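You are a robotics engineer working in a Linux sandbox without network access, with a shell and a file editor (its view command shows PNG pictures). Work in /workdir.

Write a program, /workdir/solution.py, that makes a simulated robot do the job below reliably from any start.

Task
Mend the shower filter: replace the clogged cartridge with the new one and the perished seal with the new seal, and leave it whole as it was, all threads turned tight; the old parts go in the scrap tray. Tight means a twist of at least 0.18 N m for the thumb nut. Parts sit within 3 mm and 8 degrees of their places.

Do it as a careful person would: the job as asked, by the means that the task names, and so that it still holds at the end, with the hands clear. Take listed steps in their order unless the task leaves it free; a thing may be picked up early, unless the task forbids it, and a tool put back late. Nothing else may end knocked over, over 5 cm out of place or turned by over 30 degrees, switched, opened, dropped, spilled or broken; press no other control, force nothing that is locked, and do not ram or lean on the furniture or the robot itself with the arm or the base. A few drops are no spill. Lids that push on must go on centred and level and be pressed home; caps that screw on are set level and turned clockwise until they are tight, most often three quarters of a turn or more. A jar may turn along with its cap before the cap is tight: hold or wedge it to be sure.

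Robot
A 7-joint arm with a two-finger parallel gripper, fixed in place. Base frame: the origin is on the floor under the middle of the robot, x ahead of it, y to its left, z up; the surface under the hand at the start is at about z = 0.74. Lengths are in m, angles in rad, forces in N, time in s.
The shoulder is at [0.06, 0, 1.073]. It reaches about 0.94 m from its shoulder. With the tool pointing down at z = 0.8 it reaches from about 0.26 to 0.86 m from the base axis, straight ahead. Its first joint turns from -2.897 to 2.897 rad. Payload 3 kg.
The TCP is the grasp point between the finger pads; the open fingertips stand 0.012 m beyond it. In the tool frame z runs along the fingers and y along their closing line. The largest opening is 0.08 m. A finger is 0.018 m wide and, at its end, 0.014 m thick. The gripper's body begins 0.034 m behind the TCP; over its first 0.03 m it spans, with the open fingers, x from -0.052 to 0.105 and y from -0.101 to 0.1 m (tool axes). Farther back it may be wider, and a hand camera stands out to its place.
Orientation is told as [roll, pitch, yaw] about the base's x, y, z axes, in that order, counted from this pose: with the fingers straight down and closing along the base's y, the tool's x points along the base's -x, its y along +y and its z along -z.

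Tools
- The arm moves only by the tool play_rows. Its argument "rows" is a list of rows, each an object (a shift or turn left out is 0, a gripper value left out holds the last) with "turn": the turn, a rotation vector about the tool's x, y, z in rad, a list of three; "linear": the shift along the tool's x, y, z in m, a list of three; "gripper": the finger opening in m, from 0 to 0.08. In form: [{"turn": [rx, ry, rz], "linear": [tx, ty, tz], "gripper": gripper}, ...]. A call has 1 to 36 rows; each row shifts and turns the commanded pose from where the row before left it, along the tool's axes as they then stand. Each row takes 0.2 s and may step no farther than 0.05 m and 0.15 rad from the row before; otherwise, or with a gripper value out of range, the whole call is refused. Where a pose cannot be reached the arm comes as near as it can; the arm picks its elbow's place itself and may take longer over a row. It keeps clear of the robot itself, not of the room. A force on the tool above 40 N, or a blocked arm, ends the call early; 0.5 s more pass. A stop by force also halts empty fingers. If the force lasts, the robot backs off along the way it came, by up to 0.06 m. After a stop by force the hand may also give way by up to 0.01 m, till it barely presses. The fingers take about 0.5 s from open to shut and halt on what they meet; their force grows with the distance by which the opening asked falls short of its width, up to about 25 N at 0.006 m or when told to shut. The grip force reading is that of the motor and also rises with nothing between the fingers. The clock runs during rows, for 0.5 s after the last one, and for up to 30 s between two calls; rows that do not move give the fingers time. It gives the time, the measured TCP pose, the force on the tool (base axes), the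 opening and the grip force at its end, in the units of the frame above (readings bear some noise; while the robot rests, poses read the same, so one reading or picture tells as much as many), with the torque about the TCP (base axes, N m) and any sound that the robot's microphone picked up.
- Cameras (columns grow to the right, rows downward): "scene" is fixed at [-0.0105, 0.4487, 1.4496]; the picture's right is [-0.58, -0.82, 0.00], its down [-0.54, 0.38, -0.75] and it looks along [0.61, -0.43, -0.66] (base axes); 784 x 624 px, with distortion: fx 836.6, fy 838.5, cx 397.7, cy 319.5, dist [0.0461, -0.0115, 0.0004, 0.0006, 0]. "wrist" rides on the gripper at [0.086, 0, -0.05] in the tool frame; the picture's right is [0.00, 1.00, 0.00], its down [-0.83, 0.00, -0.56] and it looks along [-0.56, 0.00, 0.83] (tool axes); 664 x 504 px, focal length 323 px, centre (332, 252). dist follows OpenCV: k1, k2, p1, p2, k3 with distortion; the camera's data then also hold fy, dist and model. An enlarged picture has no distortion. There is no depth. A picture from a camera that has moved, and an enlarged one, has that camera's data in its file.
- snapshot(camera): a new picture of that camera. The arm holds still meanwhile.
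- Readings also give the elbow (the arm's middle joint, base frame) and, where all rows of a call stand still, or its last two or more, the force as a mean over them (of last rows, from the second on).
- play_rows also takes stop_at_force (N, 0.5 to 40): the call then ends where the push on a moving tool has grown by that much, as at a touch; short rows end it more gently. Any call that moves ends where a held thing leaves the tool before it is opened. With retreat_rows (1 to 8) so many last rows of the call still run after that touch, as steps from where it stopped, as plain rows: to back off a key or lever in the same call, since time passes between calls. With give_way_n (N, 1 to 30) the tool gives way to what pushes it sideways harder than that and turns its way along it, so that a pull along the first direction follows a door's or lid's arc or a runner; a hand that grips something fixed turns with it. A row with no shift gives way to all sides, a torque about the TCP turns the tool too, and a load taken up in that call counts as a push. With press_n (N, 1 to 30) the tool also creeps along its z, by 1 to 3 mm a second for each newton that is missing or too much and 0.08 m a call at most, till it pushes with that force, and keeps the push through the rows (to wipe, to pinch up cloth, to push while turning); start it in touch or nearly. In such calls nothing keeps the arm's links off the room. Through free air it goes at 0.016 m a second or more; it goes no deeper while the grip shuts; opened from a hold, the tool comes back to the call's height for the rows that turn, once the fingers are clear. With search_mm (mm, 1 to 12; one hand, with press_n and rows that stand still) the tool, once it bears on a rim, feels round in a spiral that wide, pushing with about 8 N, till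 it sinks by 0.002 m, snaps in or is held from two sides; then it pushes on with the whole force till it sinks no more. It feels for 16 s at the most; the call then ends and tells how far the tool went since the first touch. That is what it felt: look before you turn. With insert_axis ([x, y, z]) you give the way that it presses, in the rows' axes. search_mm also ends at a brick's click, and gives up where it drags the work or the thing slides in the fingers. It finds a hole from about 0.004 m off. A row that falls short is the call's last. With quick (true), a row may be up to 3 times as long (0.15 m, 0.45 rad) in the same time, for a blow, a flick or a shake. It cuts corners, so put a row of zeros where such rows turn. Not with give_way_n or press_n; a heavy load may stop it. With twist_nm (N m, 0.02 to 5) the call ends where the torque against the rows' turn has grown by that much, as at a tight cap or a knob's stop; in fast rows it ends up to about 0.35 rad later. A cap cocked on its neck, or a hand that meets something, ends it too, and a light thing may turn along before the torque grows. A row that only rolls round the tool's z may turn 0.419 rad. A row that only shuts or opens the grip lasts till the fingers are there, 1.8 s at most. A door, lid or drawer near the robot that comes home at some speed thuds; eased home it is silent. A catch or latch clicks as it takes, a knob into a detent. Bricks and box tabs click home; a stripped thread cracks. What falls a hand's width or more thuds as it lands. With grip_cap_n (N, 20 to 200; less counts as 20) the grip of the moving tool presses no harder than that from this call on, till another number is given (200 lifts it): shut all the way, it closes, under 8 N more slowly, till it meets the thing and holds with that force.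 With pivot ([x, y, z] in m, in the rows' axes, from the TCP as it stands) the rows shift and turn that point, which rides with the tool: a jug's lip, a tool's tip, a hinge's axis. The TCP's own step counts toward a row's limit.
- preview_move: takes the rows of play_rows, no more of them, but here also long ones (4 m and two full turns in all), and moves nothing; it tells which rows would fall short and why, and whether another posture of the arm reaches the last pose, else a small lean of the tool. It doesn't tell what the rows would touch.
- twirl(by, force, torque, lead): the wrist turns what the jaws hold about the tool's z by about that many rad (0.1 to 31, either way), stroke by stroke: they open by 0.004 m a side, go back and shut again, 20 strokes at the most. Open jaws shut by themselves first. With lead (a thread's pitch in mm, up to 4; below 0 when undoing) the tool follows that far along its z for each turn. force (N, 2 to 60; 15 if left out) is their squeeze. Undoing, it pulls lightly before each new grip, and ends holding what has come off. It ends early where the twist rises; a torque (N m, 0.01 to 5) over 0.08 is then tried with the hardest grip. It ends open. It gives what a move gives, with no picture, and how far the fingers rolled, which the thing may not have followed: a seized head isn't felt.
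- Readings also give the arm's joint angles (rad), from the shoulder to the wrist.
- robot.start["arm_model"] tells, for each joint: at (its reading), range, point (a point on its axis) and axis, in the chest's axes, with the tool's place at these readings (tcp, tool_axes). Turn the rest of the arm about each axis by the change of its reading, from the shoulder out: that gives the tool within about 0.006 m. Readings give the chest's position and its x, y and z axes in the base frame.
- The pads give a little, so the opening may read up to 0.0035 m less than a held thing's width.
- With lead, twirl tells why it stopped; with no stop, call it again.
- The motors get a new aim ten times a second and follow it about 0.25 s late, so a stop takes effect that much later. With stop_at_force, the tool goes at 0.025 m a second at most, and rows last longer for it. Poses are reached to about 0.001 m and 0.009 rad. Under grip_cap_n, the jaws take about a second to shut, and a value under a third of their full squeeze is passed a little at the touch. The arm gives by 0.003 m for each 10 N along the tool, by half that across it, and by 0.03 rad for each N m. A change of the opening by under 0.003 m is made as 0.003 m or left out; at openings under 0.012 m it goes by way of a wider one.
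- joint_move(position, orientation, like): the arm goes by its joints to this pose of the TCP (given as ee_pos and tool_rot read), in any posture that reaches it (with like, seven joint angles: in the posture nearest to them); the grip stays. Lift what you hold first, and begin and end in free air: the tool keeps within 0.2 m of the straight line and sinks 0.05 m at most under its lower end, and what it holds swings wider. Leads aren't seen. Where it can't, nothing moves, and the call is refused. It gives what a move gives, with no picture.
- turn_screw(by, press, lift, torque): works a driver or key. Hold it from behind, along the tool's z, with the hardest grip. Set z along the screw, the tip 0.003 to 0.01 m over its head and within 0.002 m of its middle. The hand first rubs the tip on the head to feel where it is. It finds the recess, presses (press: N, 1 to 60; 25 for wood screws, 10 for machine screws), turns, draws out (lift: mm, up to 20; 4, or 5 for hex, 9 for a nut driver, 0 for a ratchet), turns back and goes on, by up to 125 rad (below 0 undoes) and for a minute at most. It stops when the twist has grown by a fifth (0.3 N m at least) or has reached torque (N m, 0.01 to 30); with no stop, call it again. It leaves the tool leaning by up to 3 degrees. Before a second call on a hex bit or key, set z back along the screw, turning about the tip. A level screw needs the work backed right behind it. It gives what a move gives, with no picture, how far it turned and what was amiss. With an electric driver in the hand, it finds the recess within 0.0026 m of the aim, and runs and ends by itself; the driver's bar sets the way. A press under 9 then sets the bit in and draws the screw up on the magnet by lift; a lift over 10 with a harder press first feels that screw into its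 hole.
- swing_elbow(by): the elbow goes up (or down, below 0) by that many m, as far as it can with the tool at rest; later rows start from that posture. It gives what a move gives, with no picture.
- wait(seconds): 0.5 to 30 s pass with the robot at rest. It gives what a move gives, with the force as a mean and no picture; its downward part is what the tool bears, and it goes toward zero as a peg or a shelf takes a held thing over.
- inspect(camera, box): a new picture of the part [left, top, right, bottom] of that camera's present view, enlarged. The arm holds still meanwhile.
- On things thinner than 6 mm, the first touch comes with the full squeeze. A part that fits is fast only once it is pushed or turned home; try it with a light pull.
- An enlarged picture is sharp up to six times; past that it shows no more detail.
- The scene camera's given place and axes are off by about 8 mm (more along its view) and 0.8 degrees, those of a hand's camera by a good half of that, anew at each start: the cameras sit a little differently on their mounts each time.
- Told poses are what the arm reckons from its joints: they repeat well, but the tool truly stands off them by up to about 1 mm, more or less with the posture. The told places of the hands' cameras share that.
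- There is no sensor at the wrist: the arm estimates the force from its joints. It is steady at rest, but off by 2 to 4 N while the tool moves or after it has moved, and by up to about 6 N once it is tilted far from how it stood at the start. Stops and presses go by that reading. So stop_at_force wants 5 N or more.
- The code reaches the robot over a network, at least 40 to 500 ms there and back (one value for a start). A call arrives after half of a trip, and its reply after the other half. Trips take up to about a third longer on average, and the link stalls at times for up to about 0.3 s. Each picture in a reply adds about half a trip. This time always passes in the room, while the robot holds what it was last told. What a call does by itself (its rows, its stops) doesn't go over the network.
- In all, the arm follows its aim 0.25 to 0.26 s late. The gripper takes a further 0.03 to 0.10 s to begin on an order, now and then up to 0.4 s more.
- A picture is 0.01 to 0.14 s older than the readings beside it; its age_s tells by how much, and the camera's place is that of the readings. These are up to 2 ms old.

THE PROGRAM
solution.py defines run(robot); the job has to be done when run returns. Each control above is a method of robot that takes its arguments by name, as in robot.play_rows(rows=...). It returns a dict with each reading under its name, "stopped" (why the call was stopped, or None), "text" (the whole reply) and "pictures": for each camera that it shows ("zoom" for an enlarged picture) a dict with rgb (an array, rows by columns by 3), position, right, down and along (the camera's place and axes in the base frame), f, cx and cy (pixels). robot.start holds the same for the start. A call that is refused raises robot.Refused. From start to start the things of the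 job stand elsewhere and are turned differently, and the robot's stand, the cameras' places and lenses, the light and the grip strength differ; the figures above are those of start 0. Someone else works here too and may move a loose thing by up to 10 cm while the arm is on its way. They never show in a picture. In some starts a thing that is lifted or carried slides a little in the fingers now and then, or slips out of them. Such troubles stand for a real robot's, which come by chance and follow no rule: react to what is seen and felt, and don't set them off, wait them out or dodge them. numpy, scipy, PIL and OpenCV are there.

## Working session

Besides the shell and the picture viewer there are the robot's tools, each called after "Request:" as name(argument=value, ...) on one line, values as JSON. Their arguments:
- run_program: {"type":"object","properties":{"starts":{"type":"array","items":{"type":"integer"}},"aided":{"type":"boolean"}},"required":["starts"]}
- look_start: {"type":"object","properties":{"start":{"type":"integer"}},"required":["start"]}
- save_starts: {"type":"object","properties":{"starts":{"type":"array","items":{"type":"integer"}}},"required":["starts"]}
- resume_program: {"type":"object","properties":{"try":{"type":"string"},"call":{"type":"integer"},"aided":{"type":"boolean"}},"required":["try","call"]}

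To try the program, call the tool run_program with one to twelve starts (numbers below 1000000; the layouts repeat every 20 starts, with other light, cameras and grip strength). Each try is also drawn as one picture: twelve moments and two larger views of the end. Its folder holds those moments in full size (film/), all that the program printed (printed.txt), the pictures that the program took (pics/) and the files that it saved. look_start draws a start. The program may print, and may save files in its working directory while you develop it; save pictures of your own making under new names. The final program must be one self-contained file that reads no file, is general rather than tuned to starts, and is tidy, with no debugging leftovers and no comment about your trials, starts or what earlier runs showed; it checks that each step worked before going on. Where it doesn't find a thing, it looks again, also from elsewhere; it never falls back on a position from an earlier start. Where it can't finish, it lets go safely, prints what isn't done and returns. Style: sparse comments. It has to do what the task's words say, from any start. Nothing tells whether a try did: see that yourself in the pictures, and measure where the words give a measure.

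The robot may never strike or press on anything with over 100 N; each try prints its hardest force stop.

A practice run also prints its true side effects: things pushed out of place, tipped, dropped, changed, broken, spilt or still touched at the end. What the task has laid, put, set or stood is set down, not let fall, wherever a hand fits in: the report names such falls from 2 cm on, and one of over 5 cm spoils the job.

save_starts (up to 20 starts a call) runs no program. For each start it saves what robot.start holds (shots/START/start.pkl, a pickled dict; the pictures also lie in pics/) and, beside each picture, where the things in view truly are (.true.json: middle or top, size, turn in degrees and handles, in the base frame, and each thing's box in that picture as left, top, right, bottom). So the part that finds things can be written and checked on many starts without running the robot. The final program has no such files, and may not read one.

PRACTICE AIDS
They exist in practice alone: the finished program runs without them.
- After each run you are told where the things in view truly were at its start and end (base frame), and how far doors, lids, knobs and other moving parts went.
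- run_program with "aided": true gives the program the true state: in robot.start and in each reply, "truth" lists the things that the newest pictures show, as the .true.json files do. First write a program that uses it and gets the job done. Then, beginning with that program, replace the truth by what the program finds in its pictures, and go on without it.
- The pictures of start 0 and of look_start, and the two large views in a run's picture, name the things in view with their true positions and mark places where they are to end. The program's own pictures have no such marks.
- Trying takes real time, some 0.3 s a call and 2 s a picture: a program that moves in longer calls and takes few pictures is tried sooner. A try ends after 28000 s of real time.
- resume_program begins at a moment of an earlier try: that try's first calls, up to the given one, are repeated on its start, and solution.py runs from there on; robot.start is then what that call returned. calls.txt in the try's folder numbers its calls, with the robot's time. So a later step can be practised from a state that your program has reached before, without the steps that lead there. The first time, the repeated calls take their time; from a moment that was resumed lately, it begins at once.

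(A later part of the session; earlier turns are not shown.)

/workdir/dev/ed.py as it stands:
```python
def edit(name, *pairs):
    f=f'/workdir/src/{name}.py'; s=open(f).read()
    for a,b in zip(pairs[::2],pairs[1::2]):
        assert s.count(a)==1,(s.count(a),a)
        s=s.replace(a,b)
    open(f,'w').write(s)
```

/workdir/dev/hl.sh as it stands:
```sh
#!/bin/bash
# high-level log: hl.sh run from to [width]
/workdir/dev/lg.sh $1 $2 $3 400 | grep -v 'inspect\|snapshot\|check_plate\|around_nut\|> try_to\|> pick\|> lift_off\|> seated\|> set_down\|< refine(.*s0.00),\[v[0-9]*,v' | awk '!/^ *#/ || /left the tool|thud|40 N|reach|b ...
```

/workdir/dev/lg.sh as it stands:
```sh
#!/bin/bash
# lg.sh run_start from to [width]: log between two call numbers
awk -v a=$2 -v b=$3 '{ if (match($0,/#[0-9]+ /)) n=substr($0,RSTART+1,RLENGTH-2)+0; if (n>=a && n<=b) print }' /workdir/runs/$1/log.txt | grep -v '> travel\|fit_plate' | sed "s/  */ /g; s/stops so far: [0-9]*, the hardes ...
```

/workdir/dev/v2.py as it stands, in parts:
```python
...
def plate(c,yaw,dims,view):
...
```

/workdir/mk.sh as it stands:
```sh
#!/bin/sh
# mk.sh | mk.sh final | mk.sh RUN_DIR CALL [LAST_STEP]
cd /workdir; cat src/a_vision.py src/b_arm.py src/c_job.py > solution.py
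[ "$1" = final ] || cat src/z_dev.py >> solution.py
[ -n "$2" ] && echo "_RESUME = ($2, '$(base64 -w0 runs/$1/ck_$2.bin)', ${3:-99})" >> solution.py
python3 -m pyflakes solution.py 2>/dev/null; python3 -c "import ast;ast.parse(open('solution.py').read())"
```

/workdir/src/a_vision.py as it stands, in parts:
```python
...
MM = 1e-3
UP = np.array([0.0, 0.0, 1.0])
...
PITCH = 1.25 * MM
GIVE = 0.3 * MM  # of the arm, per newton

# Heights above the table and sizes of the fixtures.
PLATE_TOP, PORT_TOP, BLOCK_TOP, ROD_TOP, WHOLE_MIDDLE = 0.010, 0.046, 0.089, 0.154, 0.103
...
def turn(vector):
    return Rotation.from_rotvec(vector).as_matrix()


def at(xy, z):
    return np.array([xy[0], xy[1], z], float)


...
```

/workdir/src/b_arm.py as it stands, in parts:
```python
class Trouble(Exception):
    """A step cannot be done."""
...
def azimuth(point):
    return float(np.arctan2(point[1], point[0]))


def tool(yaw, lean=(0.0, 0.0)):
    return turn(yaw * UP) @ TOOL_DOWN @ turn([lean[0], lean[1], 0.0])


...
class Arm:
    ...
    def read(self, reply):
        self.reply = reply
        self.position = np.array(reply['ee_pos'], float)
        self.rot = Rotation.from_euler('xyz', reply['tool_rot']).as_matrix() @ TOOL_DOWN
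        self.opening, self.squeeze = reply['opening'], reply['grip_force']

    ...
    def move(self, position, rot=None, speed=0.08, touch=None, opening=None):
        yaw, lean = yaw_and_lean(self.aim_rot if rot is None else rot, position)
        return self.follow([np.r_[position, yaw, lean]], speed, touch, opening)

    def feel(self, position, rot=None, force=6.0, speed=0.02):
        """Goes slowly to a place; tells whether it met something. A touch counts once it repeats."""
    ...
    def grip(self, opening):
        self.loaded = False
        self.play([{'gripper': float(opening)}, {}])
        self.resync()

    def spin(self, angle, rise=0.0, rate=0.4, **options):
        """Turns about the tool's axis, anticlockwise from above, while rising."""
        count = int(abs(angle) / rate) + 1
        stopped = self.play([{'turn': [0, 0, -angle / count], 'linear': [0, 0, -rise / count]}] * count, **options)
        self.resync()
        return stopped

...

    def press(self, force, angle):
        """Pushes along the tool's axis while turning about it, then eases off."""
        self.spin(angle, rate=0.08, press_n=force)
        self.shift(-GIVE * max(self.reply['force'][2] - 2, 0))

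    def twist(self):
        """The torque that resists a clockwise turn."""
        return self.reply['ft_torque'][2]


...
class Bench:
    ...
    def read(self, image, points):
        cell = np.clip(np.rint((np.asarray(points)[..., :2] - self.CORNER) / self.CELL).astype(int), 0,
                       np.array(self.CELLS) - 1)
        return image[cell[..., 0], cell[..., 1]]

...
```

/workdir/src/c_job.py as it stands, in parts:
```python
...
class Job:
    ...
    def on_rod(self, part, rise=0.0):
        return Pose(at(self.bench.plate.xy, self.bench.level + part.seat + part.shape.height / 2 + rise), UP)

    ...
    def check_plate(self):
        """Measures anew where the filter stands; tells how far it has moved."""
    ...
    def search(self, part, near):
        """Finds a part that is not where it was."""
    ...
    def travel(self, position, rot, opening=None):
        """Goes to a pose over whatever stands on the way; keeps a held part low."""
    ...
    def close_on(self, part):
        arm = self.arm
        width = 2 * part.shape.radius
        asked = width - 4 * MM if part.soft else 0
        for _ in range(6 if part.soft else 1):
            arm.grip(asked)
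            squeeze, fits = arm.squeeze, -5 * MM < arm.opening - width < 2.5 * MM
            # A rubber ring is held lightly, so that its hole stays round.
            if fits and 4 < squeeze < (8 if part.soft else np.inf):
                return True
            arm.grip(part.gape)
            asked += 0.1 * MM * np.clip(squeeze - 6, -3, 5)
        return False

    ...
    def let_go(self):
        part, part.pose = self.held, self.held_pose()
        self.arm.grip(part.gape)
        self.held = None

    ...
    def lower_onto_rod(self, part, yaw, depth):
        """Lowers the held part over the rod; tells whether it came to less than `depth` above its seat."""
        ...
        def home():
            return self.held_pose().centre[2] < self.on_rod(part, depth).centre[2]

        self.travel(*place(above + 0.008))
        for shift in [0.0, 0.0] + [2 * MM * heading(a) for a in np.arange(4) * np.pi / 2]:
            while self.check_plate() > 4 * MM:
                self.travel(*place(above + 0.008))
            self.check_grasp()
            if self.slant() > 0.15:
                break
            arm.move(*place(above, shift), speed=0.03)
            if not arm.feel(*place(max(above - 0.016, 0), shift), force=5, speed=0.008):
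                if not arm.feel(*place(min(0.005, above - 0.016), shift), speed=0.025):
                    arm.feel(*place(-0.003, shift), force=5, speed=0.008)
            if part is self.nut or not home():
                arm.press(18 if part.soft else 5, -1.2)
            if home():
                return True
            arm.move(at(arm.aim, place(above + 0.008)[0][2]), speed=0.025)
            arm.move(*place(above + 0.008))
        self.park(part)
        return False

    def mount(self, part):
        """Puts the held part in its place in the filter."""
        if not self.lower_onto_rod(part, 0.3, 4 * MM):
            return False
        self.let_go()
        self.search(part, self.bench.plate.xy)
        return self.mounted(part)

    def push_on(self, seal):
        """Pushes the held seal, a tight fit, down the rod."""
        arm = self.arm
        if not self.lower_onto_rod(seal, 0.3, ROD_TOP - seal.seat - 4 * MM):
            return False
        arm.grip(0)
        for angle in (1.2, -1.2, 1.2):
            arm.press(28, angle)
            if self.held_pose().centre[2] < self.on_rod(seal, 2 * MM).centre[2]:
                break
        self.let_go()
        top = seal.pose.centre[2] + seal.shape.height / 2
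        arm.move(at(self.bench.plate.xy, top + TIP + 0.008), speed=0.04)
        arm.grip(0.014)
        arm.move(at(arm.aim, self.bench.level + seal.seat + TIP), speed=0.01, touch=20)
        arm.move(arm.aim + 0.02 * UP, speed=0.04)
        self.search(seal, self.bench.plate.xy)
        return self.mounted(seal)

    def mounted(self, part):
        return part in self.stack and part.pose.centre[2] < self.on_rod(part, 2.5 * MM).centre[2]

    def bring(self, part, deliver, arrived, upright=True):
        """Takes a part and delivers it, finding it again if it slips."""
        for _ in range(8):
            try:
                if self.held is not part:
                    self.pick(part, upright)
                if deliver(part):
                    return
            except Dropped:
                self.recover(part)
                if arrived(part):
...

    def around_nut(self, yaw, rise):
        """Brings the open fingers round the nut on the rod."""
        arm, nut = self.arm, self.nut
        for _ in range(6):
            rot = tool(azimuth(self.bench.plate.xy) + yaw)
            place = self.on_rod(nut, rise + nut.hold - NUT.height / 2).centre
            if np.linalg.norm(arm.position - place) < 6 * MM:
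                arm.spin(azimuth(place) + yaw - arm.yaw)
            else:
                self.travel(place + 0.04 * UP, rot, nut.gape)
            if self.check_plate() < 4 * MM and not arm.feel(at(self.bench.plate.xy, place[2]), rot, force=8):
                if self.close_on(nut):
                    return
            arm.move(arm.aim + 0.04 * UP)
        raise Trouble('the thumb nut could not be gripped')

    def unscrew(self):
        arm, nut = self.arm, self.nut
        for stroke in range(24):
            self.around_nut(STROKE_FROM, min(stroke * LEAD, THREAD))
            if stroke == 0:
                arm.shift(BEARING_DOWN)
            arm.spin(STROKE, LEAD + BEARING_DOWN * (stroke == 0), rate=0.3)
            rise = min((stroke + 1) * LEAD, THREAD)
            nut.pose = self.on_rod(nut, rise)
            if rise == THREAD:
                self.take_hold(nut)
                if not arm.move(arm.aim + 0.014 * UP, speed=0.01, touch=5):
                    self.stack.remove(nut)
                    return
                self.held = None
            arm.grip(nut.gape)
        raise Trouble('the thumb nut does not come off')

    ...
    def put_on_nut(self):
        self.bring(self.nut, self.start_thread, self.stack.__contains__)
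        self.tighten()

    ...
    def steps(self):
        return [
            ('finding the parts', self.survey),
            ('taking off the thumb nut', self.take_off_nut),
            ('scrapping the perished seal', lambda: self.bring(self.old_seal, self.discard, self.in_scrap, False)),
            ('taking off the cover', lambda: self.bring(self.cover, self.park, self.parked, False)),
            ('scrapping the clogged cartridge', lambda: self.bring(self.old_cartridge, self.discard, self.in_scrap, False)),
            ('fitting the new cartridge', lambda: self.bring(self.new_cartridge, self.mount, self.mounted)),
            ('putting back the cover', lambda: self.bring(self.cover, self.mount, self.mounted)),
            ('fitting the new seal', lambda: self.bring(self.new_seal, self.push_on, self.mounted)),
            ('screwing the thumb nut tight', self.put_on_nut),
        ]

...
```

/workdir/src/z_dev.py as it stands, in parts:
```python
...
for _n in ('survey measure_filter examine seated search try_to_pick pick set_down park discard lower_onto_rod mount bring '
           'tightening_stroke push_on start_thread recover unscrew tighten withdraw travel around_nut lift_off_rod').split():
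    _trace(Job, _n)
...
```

```bash
cd /workdir; dev/lg.sh 027_start2 197 252 175 | grep '#' | grep -v 'inspect\|snapshot' | sed 's/ r=\[[-0-9.]*,[-0-9.]*,/ y=[/; s/stopped.*force on the tool changed.*/TOUCH/; s/ Tz=[-0-9.]*//' | cut -c1-135; dev/lg.sh 014_start2 196 203 175 | grep '#' | grep -v 'inspect\|snapshot' | cut -c1-150
```

```text
 #197 2r t=374.9 p=[0.7185,-0.1143,0.8019] y=[1.04] F=[0.3,0.9,-0.4] o=0.0384 g=0.1
 #198 10r {saf: 6.0} t=377.6 p=[0.7186,-0.114,0.7575] y=[1.04] F=[0.5,-0.2,0.3] o=0.0384 g=0.0
 #200 2r t=379.8 p=[0.7185,-0.1141,0.7574] y=[1.04] F=[0.3,-0.2,0.1] o=0.0177 g=26.9 stopped in row 2: the held thing left the tool; th
 #201 2r t=381.2 p=[0.7185,-0.1141,0.7574] y=[1.04] F=[0.4,-0.2,0.1] o=0.0378 g=0.0
 #202 2r t=382.4 p=[0.7186,-0.1141,0.7577] y=[1.04] F=[0.7,-0.2,0.4] o=0.018 g=26.7 stopped in row 2: the held thing left the tool; the
 #203 2r t=383.8 p=[0.7186,-0.1141,0.7577] y=[1.04] F=[0.5,0.0,0.1] o=0.0378 g=0.0
 #204 2r t=385.2 p=[0.7186,-0.1141,0.7577] y=[1.04] F=[0.6,0.0,0.2] o=0.0217 g=2.2
 #205 2r t=386.6 p=[0.7186,-0.1141,0.7577] y=[1.04] F=[0.5,0.0,0.2] o=0.0375 g=0.1
 #206 2r t=388.0 p=[0.7186,-0.1141,0.7577] y=[1.04] F=[0.5,0.0,0.1] o=0.0214 g=2.8
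 #207 2r t=389.4 p=[0.7186,-0.1141,0.7577] y=[1.04] F=[0.5,0.0,0.1] o=0.0384 g=0.0
 #208 2r t=390.8 p=[0.7186,-0.1141,0.7577] y=[1.04] F=[0.5,0.0,0.2] o=0.0214 g=3.8
 #209 2r t=392.2 p=[0.7186,-0.1141,0.7577] y=[1.04] F=[0.5,-0.1,0.1] o=0.0384 g=0.1
 #210 2r t=393.6 p=[0.7186,-0.1141,0.7577] y=[1.04] F=[0.5,0.0,0.1] o=0.0214 g=3.9
 #211 2r t=395.0 p=[0.7186,-0.1141,0.7577] y=[1.04] F=[0.5,-0.1,0.2] o=0.0384 g=0.1
 #212 3r t=396.6 p=[0.7174,-0.1143,0.8019] y=[1.04] F=[-0.3,1.5,-0.9] o=0.0384 g=0.1
 #214 2r t=398.3 p=[0.7199,-0.1152,0.8029] y=[1.04] F=[0.6,2.4,0.7] o=0.0384 g=0.0
 #215 10r {saf: 6.0} t=401.1 p=[0.7191,-0.1154,0.7579] y=[1.04] F=[0.1,0.7,0.6] o=0.0384 g=0.2
 #217 2r t=403.2 p=[0.7193,-0.1153,0.7583] y=[1.04] F=[0.1,0.7,0.8] o=0.0177 g=27.8 stopped in row 2: the held thing left the tool; the
 #218 2r t=404.7 p=[0.7193,-0.1153,0.7583] y=[1.04] F=[0.1,0.6,0.6] o=0.0378 g=0.0
 #219 2r t=406.1 p=[0.7193,-0.1153,0.7583] y=[1.04] F=[0.3,0.5,0.7] o=0.018 g=25.8 stopped in row 2: the held thing left the tool; the 
 #220 2r t=407.5 p=[0.7193,-0.1153,0.7584] y=[1.04] F=[0.1,0.6,0.4] o=0.0378 g=0.0
 #221 2r t=408.9 p=[0.7193,-0.1153,0.7584] y=[1.04] F=[0.1,0.5,0.4] o=0.0217 g=2.6
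 #222 2r t=410.3 p=[0.7193,-0.1153,0.7584] y=[1.04] F=[0.1,0.6,0.4] o=0.0375 g=0.1
 #223 2r t=411.7 p=[0.7193,-0.1153,0.7584] y=[1.04] F=[0.1,0.6,0.4] o=0.0214 g=3.0
 #224 2r t=413.0 p=[0.7193,-0.1153,0.7584] y=[1.04] F=[0.1,0.6,0.4] o=0.0384 g=0.0
 #225 2r t=414.4 p=[0.7193,-0.1153,0.7584] y=[1.04] F=[0.1,0.5,0.4] o=0.0214 g=3.6
 #226 2r t=415.9 p=[0.7193,-0.1153,0.7584] y=[1.04] F=[0.1,0.5,0.4] o=0.0384 g=0.0
 #227 2r t=417.2 p=[0.7193,-0.1153,0.7584] y=[1.04] F=[0.1,0.5,0.5] o=0.0214 g=3.9
 #228 2r t=418.6 p=[0.7193,-0.1153,0.7584] y=[1.04] F=[0.1,0.5,0.4] o=0.0384 g=0.0
 #229 5r t=420.6 p=[0.7192,-0.1156,0.8021] y=[0.84] F=[-0.2,-0.2,-0.5] o=0.0384 g=0.0
 #231 2r t=422.3 p=[0.7204,-0.1155,0.8024] y=[0.841] F=[-1.3,-0.7,-0.7] o=0.0384 g=0.1
 #232 10r {saf: 6.0} t=425.1 p=[0.7207,-0.1156,0.7575] y=[0.841] F=[-0.2,0.1,1.1] o=0.0384 g=0.1
 #234 2r t=426.9 p=[0.7207,-0.1158,0.7579] y=[0.841] F=[-1.0,1.2,0.4] o=0.022 g=5.8
 #235 6r t=429.0 p=[0.7202,-0.1154,0.7777] y=[0.841] F=[0.6,0.4,-0.8] o=0.022 g=6.4
 #237 29r t=436.1 p=[0.7942,0.1484,0.9238] y=[0.49] F=[-1.0,0.5,-0.3] o=0.022 g=6.3
 #240 3r t=438.3 p=[0.7947,0.1484,0.9164] y=[0.482] F=[0.4,-0.2,-1.1] o=0.022 g=6.3
 #241 11r {saf: 5} t=441.4 p=[0.7956,0.1483,0.9039] y=[0.482] F=[0.4,0.9,0.6] o=0.022 g=5.2 TOUCH
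 #242 2r t=442.6 p=[0.7953,0.1483,0.904] y=[0.482] F=[3.4,0.6,-1.4] o=0.0217 g=5.4
 #243 4r {saf: 5} t=444.4 p=[0.7954,0.1482,0.9039] y=[0.482] F=[0.2,0.4,1.0] o=0.022 g=6.0 TOUCH
 #244 16r {'press_n': 18} t=448.4 p=[0.7958,0.1471,0.8663] y=[-0.717] F=[-2.8,-3.3,10.1] o=0.022 g=9.6
 #245 2r t=449.5 p=[0.7958,0.1471,0.8662] y=[-0.717] F=[-0.4,-2.7,6.1] o=0.022 g=9.2
 #246 2r t=450.9 p=[0.7958,0.1471,0.8661] y=[-0.719] F=[-0.2,-3.0,5.7] o=0.0217 g=36.1
 #247 16r {'press_n': 28} t=452.3 p=[0.7956,0.1475,0.8591] y=[-0.595] F=[0.1,0.8,1.4] o=0.0217 g=36.2 stopped in row 4: the force on th
 #248 2r t=453.5 p=[0.7956,0.1475,0.8591] y=[-0.595] F=[-0.5,0.9,1.3] o=0.0217 g=35.9
 #249 2r t=454.9 p=[0.7956,0.1476,0.8591] y=[-0.595] F=[-0.7,1.3,1.2] o=0.0375 g=0.0
 #250 3r t=456.3 p=[0.7956,0.1473,0.8741] y=[-0.595] F=[0.1,1.0,0.1] o=0.0375 g=0.0
 #251 2r t=457.7 p=[0.7957,0.1473,0.8742] y=[-0.595] F=[0.1,1.1,0.0] o=0.0136 g=0.0
 #252 5r {saf: 20} t=459.5 p=[0.7959,0.1472,0.8829] y=[-0.595] F=[1.0,-0.4,-0.5] o=0.0136 g=0.0
 #196 10r {saf: 6.0} t=381.5 p=[0.7179,-0.1147,0.7574] r=[0.003,-0.003,1.04] F=[-0.2,1.5,0.7] Tz=-0.01 o=0.0378 g=0.1
 #198 2r t=383.6 p=[0.7178,-0.1147,0.7576] r=[0.003,-0.003,1.04] F=[-0.2,1.5,0.7] Tz=-0.02 o=0.0208 g=6.5
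 #199 6r t=386.1 p=[0.7171,-0.1144,0.7775] r=[0.003,-0.003,1.04] F=[-0.4,1.3,0.0] Tz=-0.1 o=0.0201 g=8.1
 #201 29r t=393.2 p=[0.7962,0.1491,0.9228] r=[-0.002,0.004,0.184] F=[-0.4,0.4,0.2] Tz=0.01 o=0.0201 g=8.2
```

```bash
cd /workdir/dev; python3 - <<'EOF'
from ed import edit
s=open('/workdir/src/c_job.py').read()
a=s.index('    def push_on(self, seal):'); b=s.index('    def mounted(self, part):')
s=s[:a]+s[b:]
a=s.index('    def around_nut(self, yaw, rise):'); b=s.index('    def unscrew(self):')
s=s[:a]+s[b:]
s=s.replace('self.around_nut(','self.grip_on_rod(self.nut, ')
open('/workdir/src/c_job.py','w').write(s)
edit('c_job',
'''    def mount(self, part):
        """Puts the held part in its place in the filter."""
        if not self.lower_onto_rod(part, 0.3, 4 * MM):
            return False
        self.let_go()
        self.search(part, self.bench.plate.xy)
        return self.mounted(part)

    def mounted(self, part):
        return part in self.stack and part.pose.centre[2] < self.on_rod(part, 2.5 * MM).centre[2]
''','''    def mount(self, part):
        """Puts the held part on the rod."""
        if not self.lower_onto_rod(part, 0.3, self.leeway(part) + 1.5 * MM):
            return False
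        self.let_go()
        self.search(part, self.bench.plate.xy)
        return self.mounted(part)

    def leeway(self, part):
        """How far above its seat a part may be let go."""
        return ROD_TOP - part.seat - 5 * MM if part.soft else 2.5 * MM

    def rise(self, part):
        return part.pose.centre[2] - self.on_rod(part).centre[2]

    def mounted(self, part):
        return part in self.stack and self.rise(part) < self.leeway(part)

    def grip_on_rod(self, part, yaw, rise):
        arm = self.arm
        for _ in range(6):
            rot = tool(azimuth(self.bench.plate.xy) + yaw)
            place = self.on_rod(part, rise + part.hold - part.shape.height / 2).centre
            if np.linalg.norm(arm.position - place) < 6 * MM:
                arm.spin(azimuth(place) + yaw - arm.yaw)
            else:
                self.travel(place + 0.04 * UP, rot, part.gape)
            if self.check_plate() < 4 * MM and not arm.feel(at(self.bench.plate.xy, place[2]), rot, force=8):
                if self.close_on(part):
                    return
            arm.move(arm.aim + 0.04 * UP)
        raise Trouble(f'the {part.name} could not be gripped')

    def fit_seal(self):
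        """The seal is a tight fit on the rod, so it is pressed home with a firm grip."""
        arm, seal = self.arm, self.new_seal
        self.bring(seal, self.mount, self.mounted)
        for _ in range(4):
            rise = max(self.rise(seal), 0)
            self.grip_on_rod(seal, 0.3, rise + 1 * MM)
            arm.wring(rise + 0.012, 28)
            arm.grip(seal.gape)
            self.search(seal, self.bench.plate.xy)
            if seal not in self.stack:
                break
            if self.rise(seal) < 2 * MM:
                return
        raise Trouble('the new seal does not go home')
''',
'''            if not arm.feel(*place(max(above - 0.016, 0), shift), force=5, speed=0.008):
                if not arm.feel(*place(min(0.005, above - 0.016), shift), speed=0.025):
                    arm.feel(*place(-0.003, shift), force=5, speed=0.008)
            if part is self.nut or not home():
                arm.press(18 if part.soft else 5, -1.2)
''','''            if not arm.feel(*place(max(above - 0.016, 0), shift), force=5, speed=0.008):
                if not arm.feel(*place(min(0.005, above - 0.016), shift), speed=0.025):
                    arm.feel(*place(-0.003, shift), force=5, speed=0.008)
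            if part.soft:
                arm.wring(above, 22)
            elif part is self.nut or not home():
                arm.spin(-1.2, rate=0.08, press_n=5)
''',
'''        asked = width - 4 * MM if part.soft else 0
        for _ in range(6 if part.soft else 1):
            arm.grip(asked)
            squeeze, fits = arm.squeeze, -5 * MM < arm.opening - width < 2.5 * MM
            # A rubber ring is held lightly, so that its hole stays round.
            if fits and 4 < squeeze < (8 if part.soft else np.inf):
                return True
            arm.grip(part.gape)
            asked += 0.1 * MM * np.clip(squeeze - 6, -3, 5)
''','''        lightly = part.soft and part not in self.stack  # so that the ring's hole stays round
        asked = width - 3.6 * MM if lightly else 0
        for _ in range(6 if lightly else 1):
            arm.grip(asked)
            squeeze, fits = arm.squeeze, -5 * MM < arm.opening - width < 2.5 * MM
            if fits and 2.6 < squeeze < (9 if lightly else np.inf):
                return True
            arm.grip(part.gape)
            asked += 0.1 * MM * np.clip(squeeze - 6, -4, 3)
''',
"lambda: self.bring(self.new_seal, self.push_on, self.mounted)),", "self.fit_seal),",
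"self.bring(self.nut, self.start_thread, self.stack.__contains__)", "self.bring(self.nut, self.start_thread, lambda nut: nut in self.stack)")
s=open('/workdir/src/b_arm.py').read()
a=s.index('    def press(self, force, angle):'); b=s.index('    def twist(self):')
s=s[:a]+'''    def wring(self, depth, force):
        """Goes down while turning, until it pushes with that force."""
        self.move(self.aim - depth * UP, turn(-40 * depth * UP) @ self.aim_rot, speed=0.01, touch=force)

'''+s[b:]
open('/workdir/src/b_arm.py','w').write(s)
edit('a_vision','GIVE = 0.3 * MM  # of the arm, per newton\n','')
edit('z_dev',"'tightening_stroke push_on start_thread","'tightening_stroke fit_seal start_thread", 'around_nut','grip_on_rod')
EOF
cd ..; sed -i 's/around_nut/grip_on_rod/' dev/hl.sh; ./mk.sh
```

```text
(no output)
```

Request:
run_program(starts=[1,2,3,4], aided=true)

```text
start 1: the program ran to its end; ended at 2631 s after 1317 calls; force stops 1, the hardest at 44 N; side effects: none; picture: runs/028_start1/film.png
truly, at the start (base frame, m): filter head middle [0.601, 0.217, 0.817], turned -53.0 degrees; carbon block middle [0.601, 0.217, 0.811], turned -53.0 degrees; new cartridge middle [0.662, 0.007, 0.762], turned -82.0 degrees; filter cover middle [0.601, 0.217, 0.828], turned -53.0 degrees; new seal middle [0.672, -0.063, 0.748], turned -82.0 degrees; thumb nut middle [0.601, 0.217, 0.89], turned -53.0 degrees; clogged cartridge middle [0.601, 0.217, 0.847], turned -53.0 degrees; perished seal middle [0.601, 0.217, 0.875], turned -53.0 degrees; scrap top [0.677, 0.471, 0.744], turned -70.0 degrees; filter tray middle [0.666, -0.023, 0.745], turned -82.0 degrees
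truly, at the end (base frame, m): filter head middle [0.39, 0.057, 0.817], turned -127.0 degrees; carbon block middle [0.391, 0.057, 0.811], turned -127.0 degrees; new cartridge middle [0.391, 0.057, 0.847], turned -120.0 degrees; filter cover middle [0.39, 0.057, 0.828], turned -113.0 degrees; new seal middle [0.391, 0.057, 0.876], turned 162.0 degrees; thumb nut middle [0.39, 0.057, 0.898], turned 156.0 degrees; clogged cartridge middle [0.663, 0.506, 0.762], turned -33.0 degrees; perished seal middle [0.681, 0.465, 0.748], turned -37.0 degrees; scrap top [0.675, 0.474, 0.744], turned -69.0 degrees; filter tray middle [0.666, -0.023, 0.745], turned -82.0 degrees
Stopped: the arm met something on its way. Not done: screwing the thumb nut tight.

start 2: the program ran to its end; ended at 674 s after 421 calls; force stops 0; side effects: none; picture: runs/028_start2/film.png
truly, at the start (base frame, m): filter head middle [0.788, 0.153, 0.817], turned -114.0 degrees; carbon block middle [0.788, 0.153, 0.811], turned -114.0 degrees; new cartridge middle [0.73, -0.046, 0.762], turned -102.0 degrees; filter cover middle [0.788, 0.153, 0.828], turned -114.0 degrees; new seal middle [0.716, -0.115, 0.748], turned -102.0 degrees; thumb nut middle [0.788, 0.153, 0.89], turned -114.0 degrees; clogged cartridge middle [0.788, 0.153, 0.847], turned -114.0 degrees; perished seal middle [0.788, 0.153, 0.875], turned -114.0 degrees; scrap top [0.714, 0.365, 0.744], turned -83.0 degrees; scrap tray middle [0.714, 0.365, 0.754], turned -83.0 degrees
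truly, at the end (base frame, m): filter head middle [0.797, 0.149, 0.817], turned -112.0 degrees; carbon block middle [0.798, 0.149, 0.811], turned -111.0 degrees; new cartridge middle [0.797, 0.149, 0.847], turned -74.0 degrees; filter cover middle [0.797, 0.149, 0.828], turned -106.0 degrees; new seal middle [0.798, 0.148, 0.875], turned 124.0 degrees; thumb nut middle [0.797, 0.149, 0.89], turned 99.0 degrees; clogged cartridge middle [0.707, 0.396, 0.762], turned -89.0 degrees; perished seal middle [0.715, 0.353, 0.748], turned -89.0 degrees; scrap top [0.714, 0.365, 0.744], turned -83.0 degrees; filter leaflet middle [1.061, 0.2, 0.873], turned -89.0 degrees; scrap tray middle [0.714, 0.365, 0.754], turned -83.0 degrees; filter tray middle [0.724, -0.076, 0.745], turned -102.0 degrees

start 3: the program ran to its end; ended at 603 s after 440 calls; force stops 0; side effects: none; picture: runs/028_start3/film.png
truly, at the start (base frame, m): filter head middle [0.661, 0.08, 0.817], turned -84.0 degrees; carbon block middle [0.661, 0.08, 0.811], turned -84.0 degrees; new cartridge middle [0.731, -0.086, 0.762], turned -91.0 degrees; filter cover middle [0.661, 0.08, 0.828], turned -84.0 degrees; new seal middle [0.73, -0.156, 0.748], turned -91.0 degrees; thumb nut middle [0.661, 0.08, 0.89], turned -84.0 degrees; clogged cartridge middle [0.661, 0.08, 0.847], turned -84.0 degrees; perished seal middle [0.661, 0.08, 0.875], turned -84.0 degrees; scrap top [0.71, 0.322, 0.744], turned -116.0 degrees; scrap tray middle [0.71, 0.322, 0.754], turned -116.0 degrees
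truly, at the end (base frame, m): filter head middle [0.665, 0.083, 0.817], turned -86.0 degrees; carbon block middle [0.666, 0.083, 0.811], turned -85.0 degrees; new cartridge middle [0.665, 0.084, 0.847], turned -59.0 degrees; filter cover middle [0.665, 0.083, 0.828], turned -73.0 degrees; new seal middle [0.665, 0.083, 0.875], turned -95.0 degrees; thumb nut middle [0.665, 0.083, 0.89], turned 85.0 degrees; clogged cartridge middle [0.726, 0.359, 0.762], turned -57.0 degrees; perished seal middle [0.706, 0.314, 0.748], turned -74.0 degrees; scrap top [0.71, 0.322, 0.744], turned -116.0 degrees; filter tray middle [0.731, -0.116, 0.745], turned -91.0 degrees; scrap tray middle [0.71, 0.322, 0.754], turned -116.0 degrees

start 4: the program ran to its end; ended at 765 s after 437 calls; force stops 0; side effects: none; picture: runs/028_start4/film.png
truly, at the start (base frame, m): filter head middle [0.554, 0.13, 0.817], turned -53.0 degrees; carbon block middle [0.554, 0.13, 0.811], turned -53.0 degrees; new cartridge middle [0.582, -0.031, 0.762], turned -89.0 degrees; filter cover middle [0.554, 0.13, 0.828], turned -53.0 degrees; new seal middle [0.584, -0.101, 0.748], turned -89.0 degrees; thumb nut middle [0.554, 0.13, 0.89], turned -53.0 degrees; clogged cartridge middle [0.554, 0.13, 0.847], turned -53.0 degrees; perished seal middle [0.554, 0.13, 0.875], turned -53.0 degrees; scrap top [0.569, 0.408, 0.744], turned -59.0 degrees; scrap tray middle [0.569, 0.408, 0.754], turned -59.0 degrees
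truly, at the end (base frame, m): filter head middle [0.56, 0.131, 0.817], turned -54.0 degrees; carbon block middle [0.561, 0.132, 0.811], turned -53.0 degrees; new cartridge middle [0.561, 0.132, 0.847], turned -55.0 degrees; filter cover middle [0.56, 0.132, 0.828], turned -32.0 degrees; new seal middle [0.561, 0.131, 0.875], turned -109.0 degrees; thumb nut middle [0.56, 0.131, 0.89], turned -86.0 degrees; clogged cartridge middle [0.543, 0.445, 0.762], turned -26.0 degrees; perished seal middle [0.569, 0.407, 0.748], turned -32.0 degrees; scrap top [0.563, 0.417, 0.744], turned -59.0 degrees; filter tray middle [0.583, -0.061, 0.745], turned -88.0 degrees; filter leaflet middle [0.853, 0.114, 0.873], turned -93.0 degrees; scrap tray middle [0.563, 0.417, 0.754], turned -59.0 degrees
```

```bash
cd /workdir; grep -n CHECKPOINT runs/028_start1/log.txt | tr '\n' ' '; echo; grep -n 'check_plate' runs/028_start1/log.txt | sed 's/  */ /g; s/tilt.*@/@/; s/< check_plate() = //' | awk 'NR%3==0' | cut -c1-110 | head -50
```

```text
1:CHECKPOINT 0 0 32:CHECKPOINT 23 1 133:CHECKPOINT 87 2 166:CHECKPOINT 103 3 200:CHECKPOINT 120 4 233:CHECKPOINT 136 5 280:CHECKPOINT 158 6 328:CHECKPOINT 181 7 422:CHECKPOINT 227 8 
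58: 0.0004 R([0.5991 0.2166] 127.4) TRUE [0.6, 0.217, 0.817] yaw-53.0 @38
85: 0.0015 R([0.5956 0.2153] 128.8) TRUE [0.597, 0.216, 0.817] yaw-51.0 @56
112: 0.0004 R([0.5937 0.2131] 127.7) TRUE [0.595, 0.214, 0.817] yaw-52.0 @74
210: 0.0001 R([0.5935 0.2131] 127.5) TRUE [0.595, 0.214, 0.817] yaw-52.0 @123
305: 0.0002 R([0.5933 0.2132] 127.5) TRUE [0.595, 0.214, 0.817] yaw-52.0 @169
373: 0.0001 R([0.5935 0.213 ] 127.4) TRUE [0.595, 0.214, 0.817] yaw-52.0 @204
406: 0.0004 R([0.5931 0.2129] 127.4) TRUE [0.595, 0.214, 0.817] yaw-52.0 @219
459: 0.0002 R([0.5933 0.2133] 127.5) TRUE [0.595, 0.214, 0.817] yaw-52.0 @247
490: 0.0062 R([0.5803 0.2111] 13.8) TRUE [0.584, 0.214, 0.837] yaw14.0 @267
508: 0.0053 R([0.564 0.2067] 14.1) TRUE [0.567, 0.21, 0.838] yaw14.0 @273
526: 0.0047 R([0.5494 0.2031] 14.4) TRUE [0.552, 0.206, 0.838] yaw14.0 @279
544: 0.0042 R([0.5368 0.2005] 14.2) TRUE [0.539, 0.203, 0.838] yaw14.0 @285
568: 0.0504 R([0.4591 0.2095] 177.2) TRUE [0.495, 0.242, 0.839] yaw87.0 @298
592: 0.0740 R([0.4398 0.1701] 20.9) TRUE [0.381, 0.214, 0.934] yaw-69.0 @307
611: 0.0143 R([0.3864 0.2233] 81.4) TRUE [0.394, 0.218, 0.838] yaw82.0 @314
636: 0.0487 R([0.3954 0.2237] 166.1) TRUE [0.421, 0.188, 0.838] yaw76.0 @324
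660: 0.0666 R([0.4231 0.1938] 15.6) TRUE [0.372, 0.236, 0.934] yaw-75.0 @333
679: 0.0119 R([0.3939 0.2161] 79.6) TRUE [0.4, 0.211, 0.838] yaw80.0 @340
697: 0.0109 R([0.3676 0.2356] 83.6) TRUE [0.373, 0.23, 0.838] yaw84.0 @346
722: 0.0124 R([0.3769 0.2334] 79.5) TRUE [0.384, 0.229, 0.837] yaw80.0 @356
740: 0.0118 R([0.3457 0.2484] 83.4) TRUE [0.352, 0.244, 0.838] yaw84.0 @362
765: 0.0144 R([0.3694 0.2223] 78.2) TRUE [0.377, 0.218, 0.838] yaw79.0 @372
789: 0.0651 R([0.3929 0.1917] 14.3) TRUE [0.343, 0.232, 0.934] yaw-76.0 @381
814: 0.0643 R([0.3995 0.1919] 12.7) TRUE [0.353, 0.235, 0.933] yaw-77.0 @391
833: 0.0111 R([0.3711 0.2112] 76.6) TRUE [0.377, 0.206, 0.838] yaw77.0 @398
851: 0.0118 R([0.3418 0.23 ] 80.8) TRUE [0.348, 0.224, 0.838] yaw81.0 @404
876: 0.0120 R([0.3668 0.1978] 72.7) TRUE [0.373, 0.193, 0.838] yaw73.0 @414
900: 0.0608 R([0.3884 0.1652] 7.4) TRUE [0.347, 0.21, 0.934] yaw-83.0 @423
919: 0.0126 R([0.3572 0.185 ] 70.7) TRUE [0.364, 0.18, 0.838] yaw71.0 @430
943: 0.0611 R([0.375 0.1505] 6.0) TRUE [0.334, 0.196, 0.934] yaw-84.0 @439
962: 0.0136 R([0.3406 0.172 ] 69.5) TRUE [0.347, 0.167, 0.838] yaw70.0 @446
987: 0.0140 R([0.3556 0.1397] 63.1) TRUE [0.362, 0.134, 0.838] yaw63.0 @456
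1011: 0.0610 R([0.3594 0.1405] 4.8) TRUE [0.32, 0.185, 0.934] yaw-85.0 @465
1036: 0.0606 R([0.3702 0.1038] -0.8) TRUE [0.336, 0.153, 0.933] yaw-91.0 @475
1055: 0.0121 R([0.3427 0.1268] 61.9) TRUE [0.348, 0.121, 0.839] yaw62.0 @482
1080: 0.0121 R([0.3462 0.1251] 60.1) TRUE [0.351, 0.12, 0.838] yaw60.0 @492
1105: 0.0124 R([0.3504 0.1253] 58.9) TRUE [0.355, 0.12, 0.837] yaw59.0 @502
1130: 0.0112 R([0.3538 0.1236] 57.1) TRUE [0.358, 0.119, 0.838] yaw57.0 @512
1154: 0.0556 R([0.3558 0.1228] 177.0) TRUE [0.326, 0.169, 0.934] yaw-93.0 @521
1179: 0.0554 R([0.3623 0.1231] 175.6) TRUE [0.33, 0.168, 0.934] yaw-94.0 @531
1204: 0.0576 R([0.3621 0.1242] 176.8) TRUE [0.329, 0.17, 0.934] yaw-93.0 @541
1229: 0.0571 R([0.3656 0.0856] 170.7) TRUE [0.34, 0.136, 0.934] yaw-100.0 @551
1254: 0.0555 R([0.3615 0.1222] 174.8) TRUE [0.334, 0.169, 0.934] yaw-95.0 @561
1279: 0.0540 R([0.3624 0.1216] 173.4) TRUE [0.337, 0.169, 0.934] yaw-97.0 @571
1298: 0.0435 R([0.3294 0.1749] 147.2) TRUE [0.341, 0.137, 0.838] yaw57.0 @578
1323: 0.0449 R([0.3307 0.177 ] 145.6) TRUE [0.342, 0.138, 0.838] yaw56.0 @588
1348: 0.0414 R([0.3321 0.1747] 144.4) TRUE [0.342, 0.137, 0.837] yaw55.0 @598
1373: 0.0408 R([0.3302 0.1733] 144.0) TRUE [0.341, 0.136, 0.839] yaw54.0 @608
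1404: 0.0481 R([0.357 0.1242] 168.5) TRUE [0.337, 0.168, 0.934] yaw-102.0 @621
1429: 0.0474 R([0.3549 0.1213] 167.0) TRUE [0.336, 0.165, 0.934] yaw-103.0 @631
```

View /workdir/runs/028_start1/film.png

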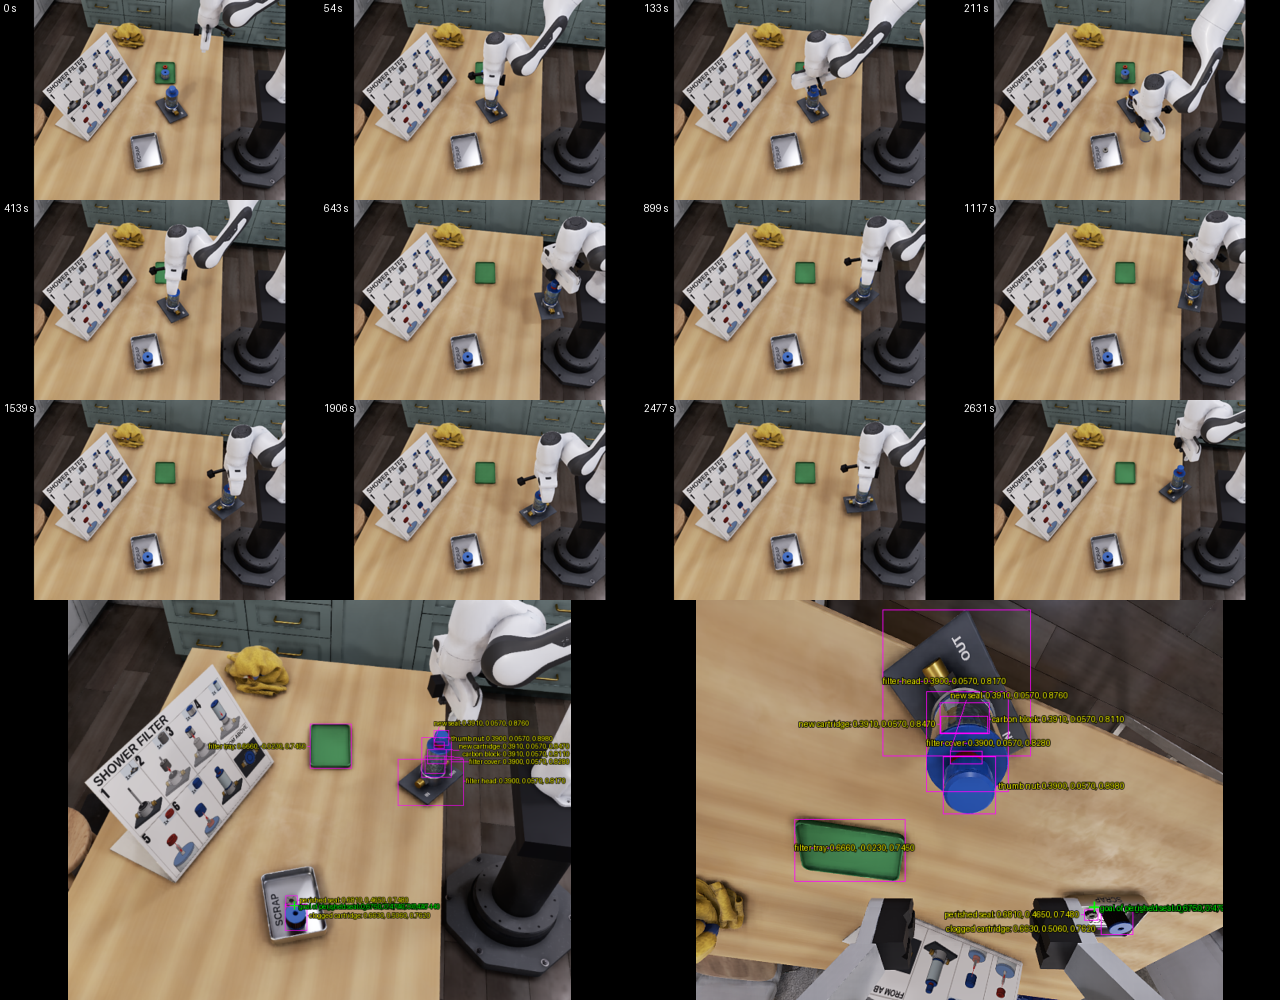

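```bash
cd /workdir; dev/lg.sh 028_start1 227 268 195 | grep -v 'inspect\|snapshot' | sed 's/stopped.*force on the tool changed.*/TOUCH/; s/ Tz=/ T/; s/world P([^)]*)//' | cut -c1-185; ls -la --time-style=full-iso runs/028_start*/log.txt | cut -c40-
```

```text
 < seated = 0.0010 TRUE [0.595,0.214,0.876] yaw-123.0 tilt4 [0.871,0.882] @227
 < search = None P([0.5933 0.213 0.8764] ax[0. 0. 1.] s0.00) TRUE [0.595,0.214,0.876] yaw-123.0 tilt4 [0.871,0.882] @227
CHECKPOINT 227 8
> bring(thumb nut,_,_)
 > pick(thumb nut,True)
 > try_to_pick(thumb nut,True)
 < plan_grasp(thumb nut,True) = [[0.4841 0.1046 0.7537],rot[0.21 0. 0. ],0.0454] 
 #228 2r t=394.7 p=[0.5929,0.2133,0.9389] r=[0.0,0.0,0.349] F=[-0.9,0.5,1.7] T-0.27 o=0.0798 g=0.1
 #229 12r t=397.8 p=[0.4842,0.1044,0.7988] r=[-0.003,0.007,0.215] F=[-1.6,0.5,1.0] T-0.25 o=0.0458 g=0.1
 < refine(thumb nut,P([0.4841 0.1046 0.7507] ax[0. 0. 1.] s0.94),[v230]) = P([0.4837 0.1043 0.7507] ax[0. 0. 1.] s0.96) TRUE [0.485,0.105,0.75] yaw148.0 tilt0 [0.74,0.761] @230
 #231 2r t=399.1 p=[0.484,0.1043,0.799] r=[-0.003,0.007,0.215] F=[-1.7,0.4,1.0] T-0.25 o=0.0458 g=0.0
 #232 10r {saf: 6.0} t=401.8 p=[0.4837,0.104,0.7543] r=[-0.003,0.007,0.215] F=[-2.3,-0.1,1.3] T-0.07 o=0.0458 g=0.1
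 < refine(thumb nut,P([0.4837 0.1043 0.7507] ax[0. 0. 1.] s0.96),[v233]) = P([0.4836 0.1043 0.7511] ax[0. 0. 1.] s0.84) TRUE [0.485,0.105,0.75] yaw148.0 tilt0 [0.74,0.761] @233
 #234 2r t=403.6 p=[0.4835,0.1043,0.7544] r=[0.002,0.0,0.215] F=[-1.6,0.0,0.8] T-0.14 o=0.0306 g=25.4
 #235 6r t=405.4 p=[0.4832,0.1042,0.7739] r=[0.002,0.0,0.215] F=[-0.5,0.5,0.9] T-0.11 o=0.0306 g=26.0
 < try_to_pick = True 
 < check_grasp() = None in_hand P([-0.0001 -0.0001 0.0034] ax[ 0. 0. -1.] s0.97)  TRUE [0.485,0.105,0.77] yaw148.0 tilt0 [0.759,0.78] @236
 > start_thread(thumb nut)
 > lower_onto_rod(thumb nut,2.8000,0.0090)
 #237 34r t=413.2 p=[0.5941,0.2124,0.9237] r=[0.002,-0.004,-3.138] F=[-2.9,2.0,1.0] T-0.21 o=0.0306 g=26.0
 < check_plate() = 0.0003 R([0.5931 0.2133] 127.5) TRUE [0.595,0.214,0.817] yaw-52.0 tilt0 [0.74,0.894] @238
 < check_grasp() = None in_hand P([-0.0001 0.0008 0.0021] ax[-0.04 0. -1. ] s0.80)  TRUE [0.593,0.212,0.92] yaw-44.0 tilt0 [0.909,0.93] @239
 #240 3r t=415.1 p=[0.5938,0.2143,0.9149] r=[-0.002,-0.038,-3.14] F=[-1.7,0.7,0.6] T-0.06 o=0.0306 g=26.1
 #241 11r {saf: 5} t=417.2 p=[0.5932,0.214,0.9085] r=[-0.002,-0.038,-3.14] F=[-1.6,0.9,1.8] T-0.02 o=0.0306 g=26.2 TOUCH
 #242 2r t=418.3 p=[0.5933,0.2139,0.9094] r=[-0.002,-0.038,-3.14] F=[-1.7,0.6,0.6] T-0.04 o=0.0306 g=25.5
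 #243 8r {saf: 5} t=419.7 p=[0.5934,0.214,0.9085] r=[-0.002,-0.038,-3.14] F=[-1.5,0.5,1.5] T-0.04 o=0.0306 g=25.6 TOUCH
 #244 16r {'press_n': 5} t=423.5 p=[0.5946,0.2128,0.9067] r=[0.037,-0.012,1.936] F=[-1.5,-1.5,5.1] T-0.48 o=0.0306 g=26.0
 #245 6r t=425.4 p=[0.5932,0.2134,0.9205] r=[0.036,-0.012,1.944] F=[-2.5,1.2,1.1] T-0.4 o=0.0306 g=25.9
 #246 15r t=429.2 p=[0.5938,0.2137,0.9227] r=[0.002,-0.036,-3.14] F=[-0.1,1.6,0.5] T-0.16 o=0.0306 g=25.9
 < check_plate() = 0.0002 R([0.5933 0.2133] 127.5) TRUE [0.595,0.214,0.817] yaw-52.0 tilt0 [0.74,0.894] @247
 < check_grasp() = None in_hand P([-0.0001 0.0005 0.0026] ax[-0.04 0. -1. ] s0.86)  TRUE [0.592,0.214,0.919] yaw-44.0 tilt2 [0.907,0.93] @248
 #249 3r t=431.0 p=[0.5937,0.2139,0.9149] r=[0.003,-0.036,-3.14] F=[-2.0,0.8,0.8] T-0.06 o=0.0306 g=26.3
 #250 10r {saf: 5} t=433.2 p=[0.5944,0.2139,0.9079] r=[0.002,-0.035,-3.14] F=[0.2,0.8,2.4] T-0.07 o=0.0306 g=26.0 TOUCH
 #251 2r t=434.3 p=[0.5936,0.2136,0.9092] r=[0.004,-0.036,-3.14] F=[-1.6,1.0,1.6] T-0.09 o=0.0306 g=26.1
 #252 7r {saf: 5} t=435.6 p=[0.5937,0.2136,0.9087] r=[0.002,-0.036,-3.14] F=[-1.4,0.8,2.5] T-0.07 o=0.0306 g=25.8 TOUCH
 #253 16r {'press_n': 5} t=439.4 p=[0.5947,0.2124,0.9058] r=[0.031,-0.014,1.936] F=[0.5,0.6,1.5] T-0.14 o=0.0306 g=26.4
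 #254 6r t=441.3 p=[0.5937,0.2132,0.9224] r=[0.033,-0.016,1.939] F=[-2.1,1.5,0.9] T0.0 o=0.0306 g=25.8
 #255 15r t=445.0 p=[0.5937,0.2137,0.9223] r=[0.002,-0.036,-3.136] F=[-1.9,1.1,2.2] T-0.34 o=0.0306 g=25.7
 < check_plate() = 0.0001 R([0.5934 0.2133] 127.5) TRUE [0.595,0.214,0.817] yaw-52.0 tilt0 [0.74,0.894] @256
 < check_grasp() = None in_hand P([-0.0001 0.0006 0.0021] ax[-0.04 0. -1. ] s0.83)  TRUE [0.592,0.214,0.919] yaw-44.0 tilt2 [0.907,0.93] @257
 #258 3r t=446.8 p=[0.5956,0.2142,0.9139] r=[0.004,-0.046,-3.136] F=[-2.8,0.0,2.1] T-0.2 o=0.0306 g=26.0
 #259 10r {saf: 5} t=449.2 p=[0.5958,0.2133,0.9018] r=[0.002,-0.044,-3.138] F=[-2.3,-1.3,-1.6] T-0.16 o=0.0306 g=26.5 TOUCH
 #260 2r t=450.3 p=[0.5957,0.2142,0.9039] r=[0.005,-0.045,-3.138] F=[-0.6,-2.3,-0.6] T-0.2 o=0.0306 g=26.1
 #261 4r {saf: 5} t=451.9 p=[0.5959,0.2138,0.9019] r=[-0.004,-0.047,-3.136] F=[-1.0,-1.0,0.8] T-0.13 o=0.0306 g=25.8 TOUCH
 #262 16r {'press_n': 5} t=455.8 p=[0.5958,0.2133,0.902] r=[0.027,-0.023,1.948] F=[-0.5,-4.4,5.8] T-0.16 o=0.0306 g=25.8
 #263 8r t=458.0 p=[0.5958,0.2145,0.9207] r=[0.04,-0.019,1.948] F=[-2.8,-1.0,-12.2] T-0.18 o=0.0306 g=25.7
 #264 15r t=461.7 p=[0.5935,0.2142,0.9219] r=[0.002,-0.046,3.14] F=[-0.9,0.5,-11.8] T-0.17 o=0.0306 g=26.1
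 < check_plate() = 0.0071 R([0.5865 0.212 ] 13.2) TRUE [0.59,0.215,0.837] yaw13.0 tilt1 [0.758,0.916] @265
 #266 2r t=463.1 p=[0.5863,0.2131,0.9218] r=[0.002,-0.044,-3.136] F=[-2.2,0.6,-12.3] T-0.21 o=0.0306 g=26.4
 < check_plate() = 0.0062 R([0.5803 0.2111] 13.8) TRUE [0.584,0.214,0.837] yaw14.0 tilt1 [0.759,0.916] @267
 #268 2r t=464.7 p=[0.5806,0.2121,0.9226] r=[0.002,-0.044,-3.136] F=[-2.4,1.9,-13.1] T-0.33 o=0.0306 g=26.6
-01 01:12:49.074747622 +0000 runs/028_start1/log.txt
-31 23:28:09.939483920 +0000 runs/028_start2/log.txt
-31 23:26:10.290856463 +0000 runs/028_start3/log.txt
-31 23:29:04.419428638 +0000 runs/028_start4/log.txt
```

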